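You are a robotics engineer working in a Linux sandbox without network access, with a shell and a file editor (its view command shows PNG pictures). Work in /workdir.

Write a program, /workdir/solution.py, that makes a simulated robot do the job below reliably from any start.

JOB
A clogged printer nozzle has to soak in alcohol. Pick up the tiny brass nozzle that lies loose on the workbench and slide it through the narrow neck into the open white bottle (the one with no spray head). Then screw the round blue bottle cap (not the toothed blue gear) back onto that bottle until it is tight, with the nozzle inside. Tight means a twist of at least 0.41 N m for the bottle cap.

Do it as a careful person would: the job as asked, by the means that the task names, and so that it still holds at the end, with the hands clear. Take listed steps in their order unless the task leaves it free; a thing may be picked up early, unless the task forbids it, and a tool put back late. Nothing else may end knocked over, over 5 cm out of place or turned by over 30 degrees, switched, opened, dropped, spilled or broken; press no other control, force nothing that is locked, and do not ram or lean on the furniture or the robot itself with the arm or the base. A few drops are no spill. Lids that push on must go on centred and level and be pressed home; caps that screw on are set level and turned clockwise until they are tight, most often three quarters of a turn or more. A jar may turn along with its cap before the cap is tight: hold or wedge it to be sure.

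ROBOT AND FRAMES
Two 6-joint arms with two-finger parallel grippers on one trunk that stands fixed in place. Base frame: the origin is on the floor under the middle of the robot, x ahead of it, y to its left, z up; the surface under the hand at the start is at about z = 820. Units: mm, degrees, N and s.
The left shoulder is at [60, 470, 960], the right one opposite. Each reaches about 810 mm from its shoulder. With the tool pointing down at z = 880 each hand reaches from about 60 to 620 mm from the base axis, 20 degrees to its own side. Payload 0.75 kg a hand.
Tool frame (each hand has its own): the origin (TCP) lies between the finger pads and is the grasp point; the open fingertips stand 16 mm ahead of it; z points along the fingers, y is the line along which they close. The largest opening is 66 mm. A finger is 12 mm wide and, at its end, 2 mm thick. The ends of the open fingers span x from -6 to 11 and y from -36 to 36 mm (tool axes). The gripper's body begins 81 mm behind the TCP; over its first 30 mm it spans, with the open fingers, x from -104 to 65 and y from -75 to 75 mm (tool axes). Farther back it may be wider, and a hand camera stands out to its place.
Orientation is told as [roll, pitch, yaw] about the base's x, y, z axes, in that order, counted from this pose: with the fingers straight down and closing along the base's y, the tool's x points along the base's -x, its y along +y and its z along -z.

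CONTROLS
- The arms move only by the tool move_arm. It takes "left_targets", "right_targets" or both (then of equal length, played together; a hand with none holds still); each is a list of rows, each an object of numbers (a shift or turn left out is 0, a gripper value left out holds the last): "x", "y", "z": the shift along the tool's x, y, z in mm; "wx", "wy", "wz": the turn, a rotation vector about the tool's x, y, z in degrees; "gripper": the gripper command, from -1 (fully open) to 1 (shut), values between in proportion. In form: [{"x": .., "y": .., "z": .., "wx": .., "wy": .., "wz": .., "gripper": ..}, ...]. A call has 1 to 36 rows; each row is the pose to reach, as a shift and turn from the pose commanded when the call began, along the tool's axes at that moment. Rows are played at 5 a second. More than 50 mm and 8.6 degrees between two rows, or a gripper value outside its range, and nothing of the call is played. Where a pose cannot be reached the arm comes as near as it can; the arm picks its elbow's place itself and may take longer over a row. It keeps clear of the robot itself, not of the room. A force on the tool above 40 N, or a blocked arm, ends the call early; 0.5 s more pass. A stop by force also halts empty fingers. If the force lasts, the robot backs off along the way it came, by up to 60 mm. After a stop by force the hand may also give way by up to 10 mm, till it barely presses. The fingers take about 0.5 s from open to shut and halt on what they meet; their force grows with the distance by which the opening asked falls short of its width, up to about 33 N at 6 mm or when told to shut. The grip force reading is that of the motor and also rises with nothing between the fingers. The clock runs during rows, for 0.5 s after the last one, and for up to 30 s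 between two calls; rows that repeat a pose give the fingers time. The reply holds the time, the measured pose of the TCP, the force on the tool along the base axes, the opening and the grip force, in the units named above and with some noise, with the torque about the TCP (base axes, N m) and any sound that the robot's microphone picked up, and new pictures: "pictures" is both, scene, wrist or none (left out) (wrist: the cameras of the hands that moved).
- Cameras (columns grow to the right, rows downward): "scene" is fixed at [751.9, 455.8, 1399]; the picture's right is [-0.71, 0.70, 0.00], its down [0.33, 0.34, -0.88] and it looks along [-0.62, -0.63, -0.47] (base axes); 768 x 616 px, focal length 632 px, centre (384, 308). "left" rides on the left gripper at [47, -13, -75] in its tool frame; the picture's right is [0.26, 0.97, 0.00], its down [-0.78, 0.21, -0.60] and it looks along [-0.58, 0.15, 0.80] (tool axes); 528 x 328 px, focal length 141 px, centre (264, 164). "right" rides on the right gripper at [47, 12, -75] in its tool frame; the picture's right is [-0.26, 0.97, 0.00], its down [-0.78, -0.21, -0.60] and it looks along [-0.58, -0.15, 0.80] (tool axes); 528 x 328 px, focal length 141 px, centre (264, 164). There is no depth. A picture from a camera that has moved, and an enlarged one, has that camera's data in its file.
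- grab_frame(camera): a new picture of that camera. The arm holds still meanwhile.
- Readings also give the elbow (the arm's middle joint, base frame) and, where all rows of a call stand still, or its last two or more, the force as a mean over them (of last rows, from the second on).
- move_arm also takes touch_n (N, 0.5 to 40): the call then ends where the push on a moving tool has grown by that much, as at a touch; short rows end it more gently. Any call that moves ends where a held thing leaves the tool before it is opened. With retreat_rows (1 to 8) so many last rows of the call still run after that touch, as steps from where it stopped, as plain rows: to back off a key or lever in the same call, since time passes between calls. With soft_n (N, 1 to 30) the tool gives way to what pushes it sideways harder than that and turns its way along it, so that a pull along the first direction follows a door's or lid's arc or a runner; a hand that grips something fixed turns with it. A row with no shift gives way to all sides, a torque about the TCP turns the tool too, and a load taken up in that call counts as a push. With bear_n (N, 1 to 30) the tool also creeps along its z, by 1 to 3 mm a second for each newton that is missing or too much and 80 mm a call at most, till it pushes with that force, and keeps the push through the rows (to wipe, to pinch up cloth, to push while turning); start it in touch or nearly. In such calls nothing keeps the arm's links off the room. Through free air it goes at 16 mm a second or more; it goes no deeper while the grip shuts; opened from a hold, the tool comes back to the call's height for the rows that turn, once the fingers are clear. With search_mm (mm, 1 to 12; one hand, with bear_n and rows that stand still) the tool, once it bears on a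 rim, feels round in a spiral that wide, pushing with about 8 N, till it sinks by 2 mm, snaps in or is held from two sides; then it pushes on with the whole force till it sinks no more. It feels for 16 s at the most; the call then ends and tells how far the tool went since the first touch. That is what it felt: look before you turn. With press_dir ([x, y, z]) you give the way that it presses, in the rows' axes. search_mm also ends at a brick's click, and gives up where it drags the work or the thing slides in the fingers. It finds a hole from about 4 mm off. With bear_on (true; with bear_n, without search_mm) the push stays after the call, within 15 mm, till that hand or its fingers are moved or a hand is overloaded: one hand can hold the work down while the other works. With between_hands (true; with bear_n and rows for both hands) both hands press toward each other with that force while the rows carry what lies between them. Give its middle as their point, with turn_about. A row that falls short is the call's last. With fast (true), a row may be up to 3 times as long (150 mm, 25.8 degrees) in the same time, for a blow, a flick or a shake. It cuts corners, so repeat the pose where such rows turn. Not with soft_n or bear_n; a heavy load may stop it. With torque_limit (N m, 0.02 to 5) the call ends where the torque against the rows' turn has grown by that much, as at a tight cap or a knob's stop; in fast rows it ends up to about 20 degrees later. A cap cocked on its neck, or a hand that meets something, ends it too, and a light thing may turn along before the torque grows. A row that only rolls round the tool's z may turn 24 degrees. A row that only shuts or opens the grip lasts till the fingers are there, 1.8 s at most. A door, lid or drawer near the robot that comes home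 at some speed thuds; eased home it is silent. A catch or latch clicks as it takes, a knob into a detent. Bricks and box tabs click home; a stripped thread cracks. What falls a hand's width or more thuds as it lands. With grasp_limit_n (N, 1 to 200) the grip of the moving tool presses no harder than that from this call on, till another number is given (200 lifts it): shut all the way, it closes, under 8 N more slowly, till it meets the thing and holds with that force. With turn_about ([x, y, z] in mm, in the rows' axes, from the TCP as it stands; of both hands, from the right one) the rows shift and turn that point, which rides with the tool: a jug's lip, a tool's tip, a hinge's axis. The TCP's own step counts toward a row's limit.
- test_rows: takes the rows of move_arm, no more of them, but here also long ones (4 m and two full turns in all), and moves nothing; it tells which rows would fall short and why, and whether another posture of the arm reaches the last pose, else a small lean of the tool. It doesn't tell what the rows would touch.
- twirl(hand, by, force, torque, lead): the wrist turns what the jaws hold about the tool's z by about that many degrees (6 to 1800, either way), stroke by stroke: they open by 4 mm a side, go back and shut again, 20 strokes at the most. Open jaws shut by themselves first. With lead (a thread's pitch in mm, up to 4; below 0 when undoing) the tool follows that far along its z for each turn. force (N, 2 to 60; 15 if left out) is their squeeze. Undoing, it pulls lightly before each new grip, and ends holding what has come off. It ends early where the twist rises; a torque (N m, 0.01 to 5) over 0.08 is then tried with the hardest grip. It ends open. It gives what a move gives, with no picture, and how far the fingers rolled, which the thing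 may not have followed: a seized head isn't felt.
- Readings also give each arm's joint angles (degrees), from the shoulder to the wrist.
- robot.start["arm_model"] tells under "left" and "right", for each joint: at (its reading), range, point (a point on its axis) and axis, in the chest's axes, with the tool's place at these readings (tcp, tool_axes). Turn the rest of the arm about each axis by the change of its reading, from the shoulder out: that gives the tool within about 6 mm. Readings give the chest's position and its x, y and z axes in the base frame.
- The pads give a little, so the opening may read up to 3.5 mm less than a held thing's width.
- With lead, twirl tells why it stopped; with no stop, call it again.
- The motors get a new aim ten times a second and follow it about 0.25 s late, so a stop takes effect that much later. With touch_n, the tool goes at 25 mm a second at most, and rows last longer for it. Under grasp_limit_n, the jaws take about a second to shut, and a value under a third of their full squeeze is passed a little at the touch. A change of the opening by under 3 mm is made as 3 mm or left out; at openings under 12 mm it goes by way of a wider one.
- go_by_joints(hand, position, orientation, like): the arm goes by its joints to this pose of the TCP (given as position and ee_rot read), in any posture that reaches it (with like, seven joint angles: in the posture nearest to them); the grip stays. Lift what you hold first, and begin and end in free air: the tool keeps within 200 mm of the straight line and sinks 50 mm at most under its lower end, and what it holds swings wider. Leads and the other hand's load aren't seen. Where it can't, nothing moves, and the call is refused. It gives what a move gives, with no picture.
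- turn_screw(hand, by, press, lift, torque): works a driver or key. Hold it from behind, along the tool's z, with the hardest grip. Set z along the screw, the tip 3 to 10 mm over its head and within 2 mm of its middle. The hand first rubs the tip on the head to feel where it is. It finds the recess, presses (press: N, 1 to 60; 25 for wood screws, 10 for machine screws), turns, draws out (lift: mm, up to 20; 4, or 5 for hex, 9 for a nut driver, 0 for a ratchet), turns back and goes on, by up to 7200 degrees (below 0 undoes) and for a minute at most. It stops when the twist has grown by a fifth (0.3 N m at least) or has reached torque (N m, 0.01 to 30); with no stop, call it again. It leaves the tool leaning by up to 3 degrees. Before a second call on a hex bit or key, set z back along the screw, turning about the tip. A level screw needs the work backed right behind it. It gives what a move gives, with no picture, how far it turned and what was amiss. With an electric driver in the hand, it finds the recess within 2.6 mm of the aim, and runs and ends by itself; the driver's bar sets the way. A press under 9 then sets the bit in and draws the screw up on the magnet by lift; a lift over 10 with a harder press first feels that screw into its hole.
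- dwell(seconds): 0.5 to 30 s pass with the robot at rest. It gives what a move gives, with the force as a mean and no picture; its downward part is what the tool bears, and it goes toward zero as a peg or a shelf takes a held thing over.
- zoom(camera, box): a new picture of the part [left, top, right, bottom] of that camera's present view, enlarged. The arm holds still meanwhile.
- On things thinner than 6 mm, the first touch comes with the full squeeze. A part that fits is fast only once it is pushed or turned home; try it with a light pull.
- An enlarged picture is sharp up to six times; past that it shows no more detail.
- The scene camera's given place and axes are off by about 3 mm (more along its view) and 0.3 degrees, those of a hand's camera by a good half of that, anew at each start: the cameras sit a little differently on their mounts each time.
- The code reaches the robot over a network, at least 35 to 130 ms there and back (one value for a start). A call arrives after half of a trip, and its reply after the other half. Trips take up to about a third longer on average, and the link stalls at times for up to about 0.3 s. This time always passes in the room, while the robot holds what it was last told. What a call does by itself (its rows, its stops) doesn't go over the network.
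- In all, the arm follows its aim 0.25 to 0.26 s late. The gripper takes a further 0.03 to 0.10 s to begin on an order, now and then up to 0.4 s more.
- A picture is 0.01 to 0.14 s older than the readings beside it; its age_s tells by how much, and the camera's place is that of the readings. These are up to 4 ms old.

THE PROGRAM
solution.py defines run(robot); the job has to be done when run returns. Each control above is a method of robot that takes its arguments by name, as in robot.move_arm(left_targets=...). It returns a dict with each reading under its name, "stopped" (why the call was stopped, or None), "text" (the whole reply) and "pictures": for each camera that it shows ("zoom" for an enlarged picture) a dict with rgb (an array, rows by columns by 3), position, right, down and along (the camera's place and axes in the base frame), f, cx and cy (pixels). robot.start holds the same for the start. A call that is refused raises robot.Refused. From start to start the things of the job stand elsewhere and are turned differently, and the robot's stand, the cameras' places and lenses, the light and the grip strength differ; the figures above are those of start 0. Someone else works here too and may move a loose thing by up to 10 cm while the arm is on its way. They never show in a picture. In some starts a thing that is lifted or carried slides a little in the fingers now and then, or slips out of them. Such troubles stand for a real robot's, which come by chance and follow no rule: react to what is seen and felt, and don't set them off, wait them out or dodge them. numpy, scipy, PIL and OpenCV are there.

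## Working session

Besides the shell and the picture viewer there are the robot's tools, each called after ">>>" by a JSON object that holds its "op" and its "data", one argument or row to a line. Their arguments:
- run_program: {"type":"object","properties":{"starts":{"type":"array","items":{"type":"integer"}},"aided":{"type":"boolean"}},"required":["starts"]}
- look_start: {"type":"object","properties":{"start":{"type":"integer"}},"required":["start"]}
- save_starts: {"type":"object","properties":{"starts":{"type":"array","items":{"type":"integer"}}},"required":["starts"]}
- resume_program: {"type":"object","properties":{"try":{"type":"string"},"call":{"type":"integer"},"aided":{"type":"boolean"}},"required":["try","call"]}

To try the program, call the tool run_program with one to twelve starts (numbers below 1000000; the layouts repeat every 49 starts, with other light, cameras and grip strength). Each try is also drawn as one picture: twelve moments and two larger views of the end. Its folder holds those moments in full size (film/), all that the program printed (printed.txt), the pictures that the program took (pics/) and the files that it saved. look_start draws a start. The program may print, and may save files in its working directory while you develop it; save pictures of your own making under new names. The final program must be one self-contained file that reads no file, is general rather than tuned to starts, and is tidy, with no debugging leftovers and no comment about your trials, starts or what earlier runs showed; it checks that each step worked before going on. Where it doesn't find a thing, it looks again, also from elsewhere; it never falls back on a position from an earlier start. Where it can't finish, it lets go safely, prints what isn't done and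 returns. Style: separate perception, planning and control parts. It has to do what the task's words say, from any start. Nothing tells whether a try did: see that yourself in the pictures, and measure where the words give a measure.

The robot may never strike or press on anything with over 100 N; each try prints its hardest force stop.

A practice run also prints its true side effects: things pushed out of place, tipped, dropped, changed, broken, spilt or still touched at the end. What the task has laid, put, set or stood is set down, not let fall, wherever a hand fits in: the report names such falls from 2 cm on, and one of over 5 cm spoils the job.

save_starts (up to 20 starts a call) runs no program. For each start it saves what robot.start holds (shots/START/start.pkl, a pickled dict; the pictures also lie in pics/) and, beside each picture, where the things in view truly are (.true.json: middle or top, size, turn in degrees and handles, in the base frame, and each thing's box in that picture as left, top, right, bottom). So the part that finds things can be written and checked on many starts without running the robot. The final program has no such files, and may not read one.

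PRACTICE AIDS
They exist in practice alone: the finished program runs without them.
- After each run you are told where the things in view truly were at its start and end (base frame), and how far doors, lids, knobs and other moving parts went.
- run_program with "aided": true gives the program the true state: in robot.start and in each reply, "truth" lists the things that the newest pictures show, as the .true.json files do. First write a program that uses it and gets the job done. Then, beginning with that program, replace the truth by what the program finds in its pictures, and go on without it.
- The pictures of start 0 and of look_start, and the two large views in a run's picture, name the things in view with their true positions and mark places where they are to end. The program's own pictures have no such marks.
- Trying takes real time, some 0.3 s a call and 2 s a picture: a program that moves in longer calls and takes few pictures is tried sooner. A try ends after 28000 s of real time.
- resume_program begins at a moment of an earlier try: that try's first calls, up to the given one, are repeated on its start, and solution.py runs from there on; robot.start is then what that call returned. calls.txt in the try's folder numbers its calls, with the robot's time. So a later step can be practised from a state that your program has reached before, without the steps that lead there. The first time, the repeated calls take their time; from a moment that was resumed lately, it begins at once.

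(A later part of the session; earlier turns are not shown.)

View /workdir/dev/m1.png

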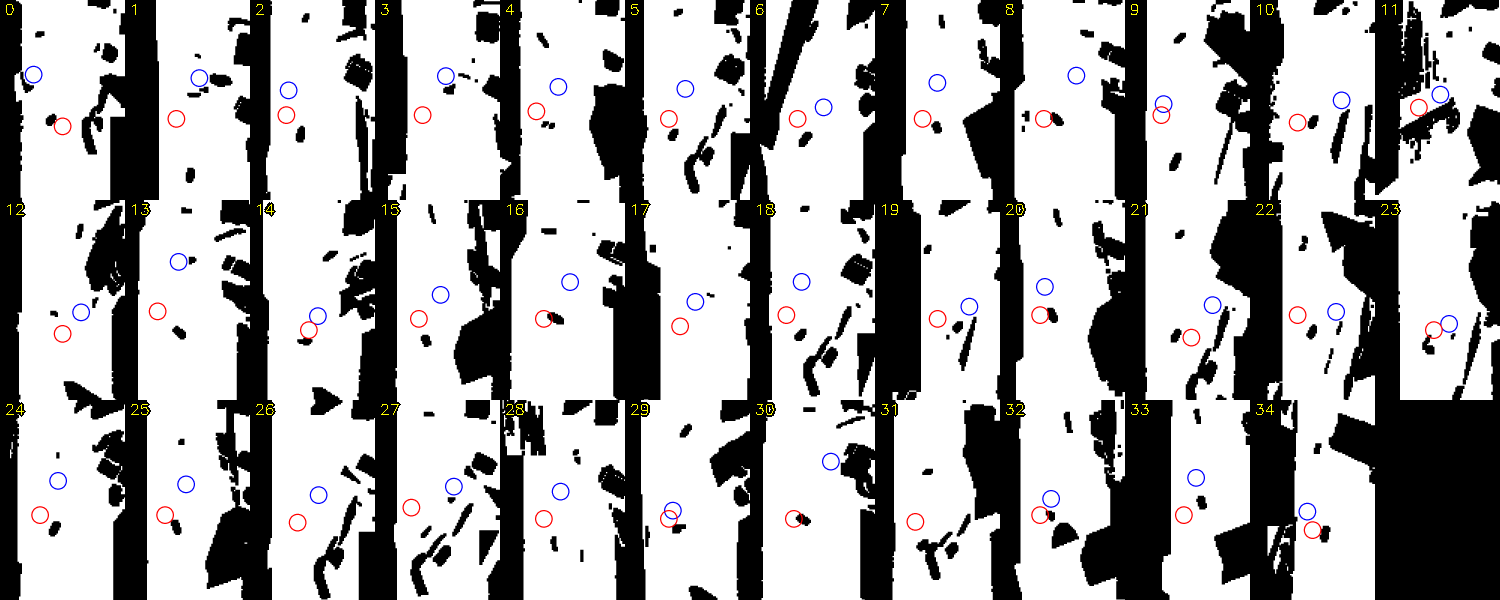

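```bash
cd /workdir/dev; wc -l src/*.py tail.py; cat src/0_head.py src/1_perception.py
```

```text
  135 src/0_head.py
  539 src/1_perception.py
  265 src/2_planning.py
  236 src/3_control.py
  561 src/4_job.py
   88 tail.py
 1824 total
"""Put the brass nozzle into the alcohol bottle and screw the blue cap on tight.

The file has four parts: perception (pictures to poses), planning (postures and places),
control (moving the soft arms precisely) and the job itself. Units are mm, degrees and N.
"""
from dataclasses import dataclass, replace
from itertools import islice, product

import cv2
import numpy as np
from scipy import ndimage
from scipy.spatial.transform import Rotation

UP = np.array([0.0, 0.0, 1.0])
BENCH_Z = 820.0
WORK_AREA = np.array([[190.0, -520.0], [760.0, 620.0]])

# Outlines of the things as (height, radius), from the foot up.
BOTTLE_PROFILE = np.array([(0, 30), (4, 33), (40, 33.3), (100, 33.3), (120, 33.1), (124, 32.7), (128, 31.4),
                           (132, 29.2), (135, 27.1), (155, 13.7), (158, 13), (178, 13)])
CAP_PROFILE = np.array([(0, 16), (15, 16), (16, 15)])
NOZZLE_PROFILE = np.array([(0, 3), (14.4, 3), (14.5, 4.3), (18, 4.3), (18.1, 3.2), (21, 0.6)])
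BOTTLE_HEIGHT, BOTTLE_RADIUS, NECK_RADIUS, MOUTH_RADIUS = 178.0, 33.3, 13.0, 11.6
RING_HEIGHT, RING_RADIUS = 161.0, 16.0
BAND_BOTTOM, BAND_TOP = 92.8, 107.3
CAP_HEIGHT, CAP_RADIUS = 16.0, 16.0
CAP_SEAT_DEPTH, CAP_TIGHT_DEPTH, THREAD_PITCH = 9.5, 12.0, 4.0
NOZZLE_LENGTH = 21.0

# A finger's corners (tool axes, y counted outward from its pad): the tip first, then the root.
FINGER = np.array([(7, 0, 16), (-2.6, 0, 16), (7, 3.1, 16), (-2.6, 3.1, 16),
                   (18.6, 5.6, -40), (-22.7, 5.6, -40), (18.6, 26.5, -40), (-22.7, 26.5, -40)])
FULL_OPENING = 66.0


class StepFailed(Exception):
    """A step of the job did not work out."""


def unit(vectors):
    vectors = np.asarray(vectors, float)
    return vectors / np.maximum(np.linalg.norm(vectors, axis=-1, keepdims=True), 1e-9)


def length(vector):
    return float(np.linalg.norm(vector))


def level(vector):
    """The horizontal part of a vector."""
    return np.asarray(vector, float) * [1, 1, 0]


def turn(rotation_vector):
    return Rotation.from_rotvec(np.asarray(rotation_vector, float), degrees=True).as_matrix()


def turn_of(matrix):
    return Rotation.from_matrix(matrix).as_rotvec(degrees=True)


def azimuth_of(vector):
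    return float(np.degrees(np.arctan2(vector[1], vector[0])))


def angle_between(a, b):
    return float(np.degrees(np.arccos(np.clip(unit(a) @ unit(b), -1, 1))))


def swing(source, target):
    """The smallest turn that takes one direction into another."""
    return turn(unit(np.cross(source, target)) * angle_between(source, target))


def ramp(values, low, high):
    return np.clip((values - low) / (high - low), 0, 1)


@dataclass(frozen=True)
class Pose:
    """Where a round thing is: the middle of its foot, its axis, and how well that fitted."""
    foot: np.ndarray
    axis: np.ndarray
    quality: float = 0.0

    def at(self, height):
        return self.foot + height * self.axis

    @property
    def upright(self):
        return self.axis[2] > 0.7

    @property
    def frame(self):
        return swing(UP, self.axis)


@dataclass(frozen=True)
class Tool:
    """Where a hand is: its TCP, and its axes as the columns of a rotation."""
    position: np.ndarray
    rotation: np.ndarray

    @staticmethod
    def placing(local, point, rotation):
        """The pose that brings a point of the hand to a point in the room."""
        return Tool(point - rotation @ local, rotation)

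    def point(self, local):
        return self.position + np.asarray(local, float) @ self.rotation.T

    def local(self, points):
        return (np.asarray(points, float) - self.position) @ self.rotation

    def shifted(self, shift):
        return Tool(self.position + shift, self.rotation)

    def held(self, pose):
        """A thing's pose in the tool frame."""
        return Pose(self.local(pose.foot), pose.axis @ self.rotation, pose.quality)

    def holding(self, held):
        """The pose in the room of a thing whose pose in the tool frame is known."""
        return Pose(self.point(held.foot), self.rotation @ held.axis, held.quality)

    def step_to(self, other):
        """The shift and turn, along this pose's axes, that lead to another pose."""
        return self.local(other.position), turn_of(self.rotation.T @ other.rotation)


def finger_corners(opening, side):
    """The corners of one finger in the tool frame; side is its sign along y."""
    return (FINGER + [0, opening / 2, 0]) * [1, side, 1]


# ======================================================================================
# Perception
# ======================================================================================

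WOOD_TONE = np.array([0.36, 0.22, -0.2])
MAP_AREA, MAP_SPACING = np.array([[150.0, -400.0], [650.0, 400.0]]), 6.0
BLUE_EDGE, CAP_EDGE, WHITE_EDGE, MOUTH_EDGE, SHADE_EDGE, BRASS_EDGE, FINGER_EDGE = range(7)


def raw_tones(rgb):
    """Warmth log(R/B), yellowness log(G/B) and log brightness, damped in the dark."""
    red, green, blue = np.moveaxis(np.log(rgb + 8.0), -1, 0)
    return np.stack([red - blue, green - blue, (red + green + blue) / 3], axis=-1)


def blueness(tones):
    return ramp(tones[..., 0], -0.15, -0.45)


def brassiness(tones):
    warmth, yellow = tones[..., 0], tones[..., 1]
    return ramp(yellow, 0.45, 0.8) * ramp(warmth - yellow, -0.05, 0.05) * ramp(2 * yellow - warmth, 0.1, 0.3)


def woodiness(tones):
    warmth, yellow, shade = np.moveaxis(tones, -1, 0)
    return (warmth > 0.2) & (warmth < 0.95) & (yellow < 0.6) & (warmth - yellow > -0.05) & (shade > -1.1)


def grid_on_bench(area, spacing):
    x, y = np.meshgrid(*(np.arange(low, high, spacing) for low, high in area.T))
    return np.column_stack([x.ravel(), y.ravel(), np.full(x.size, BENCH_Z)])


def sample(image, pixels):
    """Bilinear samples of an image at a two-dimensional array of pixels."""
    pixels = np.clip(pixels, -10, 10000).astype(np.float32)
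    return cv2.remap(image, pixels[..., 0], pixels[..., 1], cv2.INTER_LINEAR, borderMode=cv2.BORDER_REPLICATE)


class Lens:
    """A pinhole camera: its place, its axes as rows (right, down, along) and its pixel grid."""

    def __init__(self, eye, axes, focal, centre, size):
        self.eye, self.axes, self.focal, self.centre, self.size = eye, axes, focal, centre, size

    def project(self, points):
        local = (np.asarray(points, float) - self.eye) @ self.axes.T
        return self.centre + self.focal * local[..., :2] / np.maximum(local[..., 2:], 1e-3)

    def scale(self, points):
        """Pixels per mm at these points."""
        return self.focal / np.maximum((np.asarray(points, float) - self.eye) @ self.axes[2], 1e-3)

    def ray(self, pixel):
        return unit(np.append((np.asarray(pixel, float) - self.centre) / self.focal, 1) @ self.axes)

    def on_level(self, pixel, z):
        """Where a pixel's ray meets a height; None if it does not go down to it."""
        ray = self.ray(pixel)
        return self.eye + ray * (z - self.eye[2]) / ray[2] if ray[2] < -0.05 else None

    def inside(self, pixels, margin=0):
        return np.all((pixels >= margin) & (pixels <= self.size - 1 - margin), axis=-1)

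    def cover(self, points):
        """The mask of pixels that the convex hull of some points covers."""
        pixels = np.clip(self.project(points), -8000, 8000)
        mask = np.zeros(self.size[::-1], np.uint8)
        cv2.fillConvexPoly(mask, cv2.convexHull((pixels * 16).astype(np.int32)), 1, shift=4)
        return mask > 0


class Picture(Lens):
    """A camera picture. Its tones are free of the camera's cast; hidden marks what is in the way."""

    def __init__(self, data, cast=None, lens=None):
        self.rgb = np.asarray(data["rgb"], np.float32)
        eye = lens.eye if lens else np.asarray(data["position"], float)
        axes = lens.axes if lens else unit([data["right"], data["down"], data["along"]])
        centre = np.array([data["cx"], data["cy"]], float) - 0.5
        super().__init__(eye, axes, float(data["f"]), centre, np.array(self.rgb.shape[1::-1]))
        self.cast = self.cast_on_bench() if cast is None else cast
        self.hidden = np.zeros(self.rgb.shape[:2], bool)

    def cast_on_bench(self):
        """The camera's colour cast and brightness, judged by how the wooden bench looks in it."""
        pixels = self.project(grid_on_bench(np.array([[330.0, -450.0], [600.0, 450.0]]), 5.0))
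        columns, rows = pixels[self.inside(pixels)].astype(int).T
        tones = raw_tones(self.rgb[rows, columns])
        wood = tones[(tones[:, 0] > 0.1) & (tones[:, 2] > 4.5)]
        return np.median(wood, axis=0) - WOOD_TONE if len(wood) > 100 else np.array([0, 0, 5.4])

    def blurred(self, sigma):
        return cv2.GaussianBlur(self.rgb, (0, 0), max(sigma, 0.5))

    def tones(self, rgb=None):
        return (raw_tones(self.blurred(0.7) if rgb is None else rgb) - self.cast).astype(np.float32)

    def shows(self, pixels, margin=0):
        columns, rows = np.moveaxis(np.clip(pixels, 0, self.size - 1).round().astype(int), -1, 0)
        return self.inside(pixels, margin) & ~self.hidden[rows, columns]

    def hide_fingers(self, tool, opening, margin):
        for side in (-1, 1):
            tip, root = np.split(finger_corners(opening, side), 2)
            back = root + (root - tip) * 0.3 + [0, side * 8, 0] * np.array([[0], [0], [1], [1]])
            self.hide(tool.point(np.vstack([tip, root, back])), margin * self.scale(tool.position))

    def hide(self, points, margin):
        free = (~self.cover(points)).astype(np.uint8)
        self.hidden |= cv2.distanceTransform(free, cv2.DIST_L2, 3) <= margin


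def hull_of(pose, profile, margin=0.0):
    """Points on the surface of a body of revolution, grown by a margin."""
    angles = np.linspace(0, 2 * np.pi, 36, endpoint=False)
    heights = profile[:, 0] + margin * np.sign(profile[:, 0] - profile[:, 0].mean())
    rings = [np.column_stack([radius * np.cos(angles), radius * np.sin(angles), np.full(len(angles), height)])
             for height, radius in zip(heights, profile[:, 1] + margin)]
    return pose.foot + np.vstack(rings) @ pose.frame.T


# ---- Edges that a round thing shows to an eye, in the thing's own frame ----

def edges_of(points, normals, kind, keep=True):
    """Rows of point, outward normal (across the line of sight) and kind of edge."""
    rows = np.column_stack([points, unit(normals), np.full(len(points), kind)])
    return rows[np.broadcast_to(keep, len(rows))]


def circle_edges(eye, height, radius, outward, kind, count, facing=-1.0, tube=0.0):
    """A circle's edges; outward is the (radial, axial) way from the colour named by kind."""
    angles = np.linspace(0, 2 * np.pi, count, endpoint=False)
    radial = np.column_stack([np.cos(angles), np.sin(angles), np.zeros(count)])
    points = radial * radius + UP * height
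    sight = unit(eye - points)
    normals = unit(np.cross(np.cross(UP, radial), sight))
    side = np.sum(normals * (outward[0] * radial + outward[1] * UP), axis=1)
    normals *= np.sign(side)[:, None]
    keep = (np.abs(side) > 0.1) & (np.sum(radial * sight, axis=1) > facing)
    return edges_of(points + tube * normals, normals, kind, keep)


def side_edges(eye, profile, spacing, kind):
    """The two side outlines of a body of revolution, evenly spaced as the eye sees them."""
    heights = np.linspace(profile[0, 0], profile[-1, 0], 1500)
    radii = np.interp(heights, *profile.T)
    slopes = ndimage.gaussian_filter1d(np.gradient(radii, heights), 8)
    cosines = (radii + slopes * (eye[2] - heights)) / max(length(eye[:2]), 1e-3)
    parts = []
    for sign in (-1, 1):
        angles = np.arctan2(eye[1], eye[0]) + sign * np.arccos(np.clip(cosines, -1, 1))
        radial = np.column_stack([np.cos(angles), np.sin(angles), np.zeros(len(angles))])
        points = radial * radii[:, None] + np.outer(heights, UP)
        run = np.cumsum(np.linalg.norm(np.diff(unit(points - eye), axis=0), axis=1)) * length(points[-1] - eye)
        chosen = np.flatnonzero(np.diff(np.floor(run / spacing + 0.5), prepend=0))
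        parts.append(edges_of(points[chosen], (radial - np.outer(slopes, UP))[chosen], kind, np.abs(cosines[chosen]) < 1))
    return np.vstack(parts)


def in_sight(points, eye, profile):
    """Which points a body of revolution does not hide from the eye."""
    probes = points[:, None] + np.geomspace(1.5, 200, 30)[:, None] * unit(eye - points)[:, None]
    radii = np.interp(probes[..., 2], *profile.T, left=0, right=0)
    return ~(np.hypot(probes[..., 0], probes[..., 1]) < radii - 0.3).any(axis=1)


def bottle_edges(eye):
    sides = side_edges(eye, BOTTLE_PROFILE, 2.5, WHITE_EDGE)
    on_band = np.abs(sides[:, 2] - (BAND_TOP + BAND_BOTTOM) / 2) < (BAND_TOP - BAND_BOTTOM) / 2 + 2
    parts = [circle_edges(eye, RING_HEIGHT, RING_RADIUS - 1, (1, 0), BLUE_EDGE, 90, tube=1.0),
             circle_edges(eye, BAND_TOP, BOTTLE_RADIUS, (0, 1), BLUE_EDGE, 48, facing=0.15),
             circle_edges(eye, BAND_BOTTOM, BOTTLE_RADIUS, (0, -1), BLUE_EDGE, 48, facing=0.15),
             sides[~on_band & (np.abs(sides[:, 2] - RING_HEIGHT) > 4)]]
    if eye[2] - BOTTLE_HEIGHT > 0.15 * length(eye[:2]):
        parts.append(circle_edges(eye, BOTTLE_HEIGHT, MOUTH_RADIUS, (1, 0), MOUTH_EDGE, 60))
    edges = np.vstack(parts)
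    return edges[in_sight(edges[:, :3], eye, BOTTLE_PROFILE)]


def cap_edges(eye):
    top = circle_edges(eye, CAP_HEIGHT - 1, CAP_RADIUS - 1, (1, 0), BLUE_EDGE, 72, tube=1.0)
    far = top[:, :2] @ eye[:2] < CAP_RADIUS ** 2
    return np.vstack([top[far], side_edges(eye, CAP_PROFILE[:2], 1.5, BLUE_EDGE),
                      circle_edges(eye, 0, CAP_RADIUS, (1, 0), BLUE_EDGE, 72, facing=0.03),
                      circle_edges(eye, CAP_HEIGHT - 1, CAP_RADIUS, (1, 0), SHADE_EDGE, 60, facing=0.15)])


def held_cap_edges(eye):
    """The cap's glossy side mirrors its surroundings, so away from the bench any edge may be its own."""
    edges = cap_edges(eye)
    edges[edges[:, 6] == BLUE_EDGE, 6] = CAP_EDGE
    return edges


def capped_bottle_edges(eye):
    seat = (BOTTLE_HEIGHT - (CAP_SEAT_DEPTH + CAP_TIGHT_DEPTH) / 2) * UP
    body, cap = bottle_edges(eye), held_cap_edges(eye - seat)
    body = body[(body[:, 2] < seat[2]) & in_sight(body[:, :3] - seat, eye - seat, CAP_PROFILE)]
    cap[:, :3] += seat
    return np.vstack([body, cap[in_sight(cap[:, :3], eye, BOTTLE_PROFILE)]])


def nozzle_edges(eye):
    edges = np.vstack([side_edges(eye, NOZZLE_PROFILE, 0.6, BRASS_EDGE),
                       circle_edges(eye, 0, 3, (1, 0), BRASS_EDGE, 28, facing=0.0)])
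    just_outside = edges[:, :3] + 0.6 * edges[:, 3:6]
    behind = just_outside + 100 * unit(just_outside - eye)
    clear = in_sight(just_outside, eye, NOZZLE_PROFILE)
    return edges[clear & in_sight(just_outside, behind, NOZZLE_PROFILE)]


# ---- Fitting a pose to the edges in a picture ----

def edge_likeness(kind, inner, outer):
< truncated lines 360-401 >
...ight[best], -1e-6)
    found = offsets[best[1]] + step * np.clip(0.5 * (left[best] - right[best]) / curvature, -1, 1)
    return found, likely[best] * (scores[best] > 0)


def placed_edges(eye, model, pose):
    """A model's edges at a pose: their points, normals and kinds."""
    frame = pose.frame
    edges = model((eye - pose.foot) @ frame)
    return pose.foot + edges[:, :3] @ frame.T, edges[:, 3:6] @ frame.T, edges[:, 6].astype(int)


def across_picture(picture, points, normals):
    """For each edge, the way across it in the picture, and the pixels it moves per mm."""
    sight = unit(points - picture.eye)
    along = picture.project(points + np.cross(normals, sight)) - picture.project(points)
    moved = picture.project(points + normals) - picture.project(points)
    directions = unit(along[:, ::-1] * [1, -1])
    gains = np.sum(moved * directions, axis=1)
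    return directions * np.sign(gains)[:, None], np.abs(gains)


def align_edges(picture, points, normals, kinds, width, levers, belief, drift):
    """One robust least-squares step that moves edges onto those of the picture.

    Levers tell how far each edge moves along its normal per unit of each unknown. Gives the
    change of the unknowns and, for each edge, whether it was found in place.
    """
    directions, gains = across_picture(picture, points, normals)
    found, weights = measure_edges(picture, picture.project(points), directions, kinds, width)
    jacobian = levers * gains[:, None]
    change = np.zeros(levers.shape[1])
    for spread in (0.7 * width, 0.4 * width, 0.25 * width, 0.25 * width):
        misses = found - jacobian @ change
        rows = np.sqrt(weights) / (1 + (misses / spread) ** 2) / width
        change = np.linalg.lstsq(np.vstack([jacobian * rows[:, None], belief]),
                                 np.r_[found * rows, -belief @ drift], rcond=None)[0]
    return change, (weights > 0.3) & (np.abs(found - jacobian @ change) < 0.5 * width)


def search_widths(reach, scale):
    """Search widths in pixels, narrowing from a reach in mm."""
    finest = max(2.0, 0.6 * scale)
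    return np.r_[np.geomspace(max(reach * scale, finest), finest, 8), finest, finest]


def fit_pose(picture, model, guess, pivot, reach, lean=4.0, depth=30.0, height=30.0):
    """Refine a pose until the model's edges lie on those of the picture.

    The search starts reach mm wide. Lean (degrees), depth (along the line of sight) and height
    tell how far the guess may be off, for the point at the pivot height. The result's quality is
    the share of the edges in view that were found in place.
    """
    pose = guess
    belief = np.zeros((8, 6))
    belief[:3, :3], belief[3:6, 3:] = np.eye(3) / 50, np.eye(3) / lean
    belief[6, :3], belief[7, :3] = unit(guess.at(pivot) - picture.eye) / depth, UP / height
    for width in search_widths(reach, float(picture.scale(guess.at(pivot)))):
        points, normals, kinds = placed_edges(picture.eye, model, pose)
        shown = picture.shows(picture.project(points), 3)
        if shown.sum() < 10:
            return replace(pose, quality=0.0)
        points, normals, kinds = points[shown], normals[shown], kinds[shown]
        levers = np.hstack([normals, np.radians(np.cross(points - pose.at(pivot), normals))])
        drift = np.r_[pose.at(pivot) - guess.at(pivot), turn_of(swing(guess.axis, pose.axis))]
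        change, in_place = align_edges(picture, points, normals, kinds, width, levers, belief, drift)
        axis = turn(change[3:]) @ pose.axis
        quality = in_place.sum() / max(len(points), 0.3 * len(shown), 25)
        pose = Pose(pose.at(pivot) + change[:3] - pivot * axis, axis, float(quality))
    return pose


def best_fit(poses):
    return max(poses, key=lambda pose: pose.quality, default=None)


def match_scores(picture, tones, model, pose, shifts, gap):
    """How well the model's edges show at each shift of a pose, 0 to 1."""
    points, normals, kinds = (part[::2] for part in placed_edges(picture.eye, model, pose))
    directions = across_picture(picture, points, normals)[0][:, None]
    pixels = picture.project(points[:, None] + shifts)
    shown = picture.shows(pixels)
    inner, outer = sample(tones, pixels - gap * directions), sample(tones, pixels + gap * directions)
    matches = likenesses(kinds, inner, outer) * shown
    groups = [kinds == WHITE_EDGE, kinds != WHITE_EDGE]
    shares = [matches[group].sum(axis=0) / np.maximum(shown[group].sum(axis=0), 0.4 * group.sum())
              for group in groups if group.any()]
    return np.prod(np.add(shares, 0.05), axis=0) ** (1 / len(shares)) - 0.05


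def peaks_of(places, scores, apart, least):
    """The best-scoring places that lie well apart, best first."""
    scores = scores.copy()
    while len(scores) and scores.max() > least:
        best = places[scores.argmax()]
        scores[np.linalg.norm(places - best, axis=1) < apart] = 0
        yield best


# ---- Finding the things ----

def in_work_area(point):
    return point is not None and bool(np.all((point[:2] > WORK_AREA[0]) & (point[:2] < WORK_AREA[1])))


def blobs(mask, least_area):
    """The pixels (column, row) of each connected patch of a mask."""
    labels, _ = ndimage.label(mask, np.ones((3, 3)))
    for number, window in enumerate(ndimage.find_objects(labels), 1):
        rows, columns = np.nonzero(labels[window] == number)
        if len(rows) >= least_area:
            yield np.column_stack([columns + window[1].start, rows + window[0].start])


def bottle_guesses(picture, model):
    """Places on the bench that look like the bottle, likeliest first."""
    gap = max(1.5, 2.0 * float(picture.scale(np.array([420, 0, 950]))))
    tones = picture.tones(picture.blurred(0.5 * gap))
    shifts = grid_on_bench(np.array([[-30.0, -30.0], [30.0, 30.0]]), 3.0) * [1, 1, 0]
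    middles = [foot for foot in grid_on_bench(WORK_AREA + 30, 60.0)
               if picture.inside(picture.project(foot + 140 * UP), -40)]
    feet = np.array([middle + shifts for middle in middles]).reshape(-1, 3)
    scores = np.ravel([match_scores(picture, tones, model, Pose(middle, UP), shifts, gap) for middle in middles])
    return [Pose(foot, UP) for foot in islice(peaks_of(feet, scores, 30, 0.2), 4)]


def fit_bottle(picture, guess, within, model):
    """The bottle, if it shows within so many mm of where it is expected."""
    starts = [guess]
    if within > 4:
        sight = swing(UP, guess.at(RING_HEIGHT) - picture.eye)
        sideways, gap = np.linspace(-within, within, 21), max(1.5, within / 12 * float(picture.scale(guess.at(150))))
        shifts = np.stack(np.meshgrid(sideways, sideways, sideways[::4]), -1).reshape(-1, 3) @ sight.T
        scores = match_scores(picture, picture.tones(picture.blurred(0.5 * gap)), model, guess, shifts, gap)
        starts = [Pose(foot, guess.axis) for foot in islice(peaks_of(guess.foot + shifts, scores, 8, 0.12), 3)]
    best = best_fit(fit_pose(picture, model, start, RING_HEIGHT, 4.0) for start in starts)
    if best and 0.3 < best.quality < 0.85:
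        leaning = [turn(lean) @ best.axis for lean in ((0, 0, 0), (3, 0, 0), (-3, 0, 0), (0, 3, 0), (0, -3, 0))]
        starts = [Pose(best.at(RING_HEIGHT) - RING_HEIGHT * axis, axis) for axis in leaning]
        best = best_fit(fit_pose(picture, model, start, RING_HEIGHT, 2.0) for start in starts)
    return best if best and best.quality > 0.5 else None


def cap_guesses(picture, bench_z=BENCH_Z):
    """Blue patches on the bench of about the cap's size, likeliest first."""
    tones, found = picture.tones(), []
    for blob in blobs((blueness(tones) > 0.5) & (tones[..., 2] > -1.6) & ~picture.hidden, 6):
        middle = picture.on_level(blob.mean(axis=0), bench_z + 0.7 * CAP_HEIGHT)
        if not in_work_area(middle):
            continue
        guess = Pose(middle - 0.7 * CAP_HEIGHT * UP, UP)
        outline = picture.cover(hull_of(guess, CAP_PROFILE))
        common = outline[blob[:, 1], blob[:, 0]].sum()
        overlap = common / (outline.sum() + len(blob) - common)
        if overlap > 0.3 and common > 0.6 * len(blob):
            around = picture.cover(hull_of(guess, CAP_PROFILE, 14)) & ~picture.cover(hull_of(guess, CAP_PROFILE, 7))
            found.append(replace(guess, quality=overlap * (0.3 + woodiness(tones[around]).sum() / max(around.sum(), 1))))
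    return sorted(found, key=lambda pose: -pose.quality)


def nozzle_guesses(picture, bench_z=BENCH_Z):
    """Small brass patches on the bench, likeliest first: (likeness, middle, pixels)."""
    tones, found = picture.tones(), []
    brass, wood = brassiness(tones) * ~picture.hidden, woodiness(tones)
    for blob in blobs(brass > 0.3, 3):
        pixel = blob.mean(axis=0)
        middle = picture.on_level(pixel, bench_z + NOZZLE_LENGTH / 3)
        if not in_work_area(middle):
            continue
        scale = float(picture.scale(middle))
        area = len(blob) / scale ** 2 * (picture.ray(pixel) @ picture.axes[2])
        extent = 2 * np.linalg.norm(blob - pixel, axis=1).max() / scale
        if not (25 < area < 330 and extent < 38):
            continue
        angles = np.linspace(0, 2 * np.pi, 24, endpoint=False)
        around = pixel + (0.5 * extent + 8) * scale * np.column_stack([np.cos(angles), np.sin(angles)])
        columns, rows = np.clip(around, 0, picture.size - 1).astype(int).T
        likeness = (np.percentile(brass[blob[:, 1], blob[:, 0]], 75) * (0.3 + wood[rows, columns].mean())
                    * np.exp(-np.log(area / 125) ** 2))
        found.append((float(likeness), middle, blob))
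    return sorted(found, key=lambda speck: -speck[0])


def fit_cap(picture, guess, within):
    """The cap on the bench, if it shows within so many mm of where it is expected."""
    tones = picture.tones()
    for start in cap_guesses(picture, guess.foot[2]):
        if length(start.foot - guess.foot) > within:
            continue
        fit = fit_pose(picture, cap_edges, replace(start, axis=guess.axis), CAP_HEIGHT / 2, 5.0, lean=3.0, height=8.0)
        top = picture.cover(hull_of(fit, np.array([(CAP_HEIGHT, CAP_RADIUS - 2.5)]))) & ~picture.hidden
        if fit.quality > 0.6 and top.any() and (blueness(tones[top]) > 0.3).mean() > 0.97:
            return fit
    return None


def fit_nozzle(picture, guess, within):
    """The nozzle, standing or lying, if it shows within so many mm of where it is expected."""
    bench_z = guess.foot[2] - (0 if guess.upright else 3)
    for _, middle, blob in nozzle_guesses(picture, bench_z):
        if length(level(middle - guess.at(10.5))) > within + 8:
            continue
        pixel = blob.mean(axis=0)
        long_way = np.linalg.svd(blob - pixel, full_matrices=False)[2][0]
        lying = picture.on_level(pixel, bench_z + 3.7)
        along = unit(picture.on_level(pixel + long_way, bench_z + 3.7) - lying)
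        starts = [Pose(picture.on_level(pixel, bench_z + 11.5) - 11.5 * UP, UP)]
        starts += [Pose(lying - 11.5 * axis, axis) for axis in unit([0.07 * UP + along, 0.07 * UP - along])]
        fits = [fit_pose(picture, nozzle_edges, start, 10.5, 3.0, lean=lean, height=5.0)
                for start, lean in zip(starts, (2.0, 4.0, 4.0))]
        best = max(fits, key=lambda pose: pose.quality + 0.1 * pose.upright)
        if best.quality > 0.5:
            return best
    return None


def fit_held(picture, model, tool, held, pivot):
    """A small thing's pose in the hand; it may have slid down or swung about the line of the grip."""
    def fit(angle, slide):
        middle, axis = tool.point(held.at(pivot)) - slide * UP, tool.rotation @ turn([0, angle, 0]) @ held.axis
        return fit_pose(picture, model, Pose(middle - pivot * axis, axis), pivot, 3.0, lean=4.0, depth=3.0)

    best = fit(0, 0)
    if best.quality < 0.7:
        others = best_fit(fit(angle, slide) for angle, slide in product((-40, -25, -12, 0, 12, 25, 40), (0, 3, 6)))
        best = others if others.quality > best.quality + 0.1 else best
    return tool.held(best) if best.quality > 0.45 else None


def cap_depth(picture, bottle):
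    """How far down the neck the cap sits; None if it does not show there, level."""
    fits = [fit_pose(picture, held_cap_edges, Pose(bottle.at(BOTTLE_HEIGHT - depth), bottle.axis), CAP_HEIGHT / 2, 2.5,
                     lean=2.0, depth=2.0) for depth in (CAP_TIGHT_DEPTH, CAP_SEAT_DEPTH / 2, 0)]
    cap = best_fit(fits)
    if cap.quality < 0.5 or angle_between(cap.axis, bottle.axis) > 7:
        return None
    middle = cap.at(CAP_HEIGHT / 2)
    ways = np.column_stack([bottle.axis, unit(middle - picture.eye)])
    return BOTTLE_HEIGHT + CAP_HEIGHT / 2 - float(np.linalg.lstsq(ways, middle - bottle.foot, rcond=None)[0][0])


def shows_brass(picture, pose):
    """Whether there is brass where this pose of the nozzle would have it."""
    there = picture.cover(hull_of(pose, NOZZLE_PROFILE, 3.0))
    return (brassiness(picture.tones()[there]) > 0.3).sum() > 15 * picture.scale(pose.foot) ** 2


def cluttered_points(scene, hands, bottle):
    """The points of a grid where there is no bare bench. The hands' pictures fill in behind the bottle."""
    def wooden(picture):
        pixels = picture.project(points)
        wood = sample(woodiness(picture.tones()).astype(np.float32), pixels[None])[0] > 0.5
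        return (wood & picture.shows(pixels)).reshape(shape)

    points = grid_on_bench(MAP_AREA, MAP_SPACING)
    shape = len(np.unique(points[:, 1])), -1
    scene.hide(hull_of(bottle, BOTTLE_PROFILE, 6.0), 0)
    bare, unseen = wooden(scene), ~scene.shows(scene.project(points)).reshape(shape)
    bare |= unseen & np.any([wooden(picture) for picture in hands], axis=0)
    bare |= (np.linalg.norm(points - bottle.foot, axis=1) < BOTTLE_RADIUS + 10).reshape(shape)
    return points[ndimage.binary_opening(~bare, np.ones((2, 2))).ravel()]


def camera_offset(picture, tool, opening):
    """How far a hand's camera sits from its given place, judged by the outline of the fingertips."""
    points, tangents, inward = [], [], []
    for side in (-1, 1):
        corners = tool.point(finger_corners(opening, side))
        for first, second, shares in ((2, 6, (0.07, 0.4)), (0, 1, (0.2, 0.8)), (1, 5, (0.04, 0.25))):
            for share in np.linspace(*shares, 10):
                points.append(corners[first] + share * (corners[second] - corners[first]))
                tangents.append(corners[second] - corners[first])
                inward.append(0.85 * corners[:4].mean(axis=0) + 0.15 * corners[4:].mean(axis=0) - points[-1])
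    normals = unit(np.cross(tangents, points - picture.eye))
    normals *= -np.sign(np.sum(normals * inward, axis=1))[:, None]
    shift, kinds = np.zeros(3), np.full(len(points), FINGER_EDGE)
    for width in search_widths(4.0, float(picture.scale(tool.position))):
        change, in_place = align_edges(picture, points + shift, normals, kinds, width, normals, np.eye(3) / 5, shift)
        shift = shift + change
    return -shift if in_place.mean() > 0.6 and length(shift) < 8 else None
```

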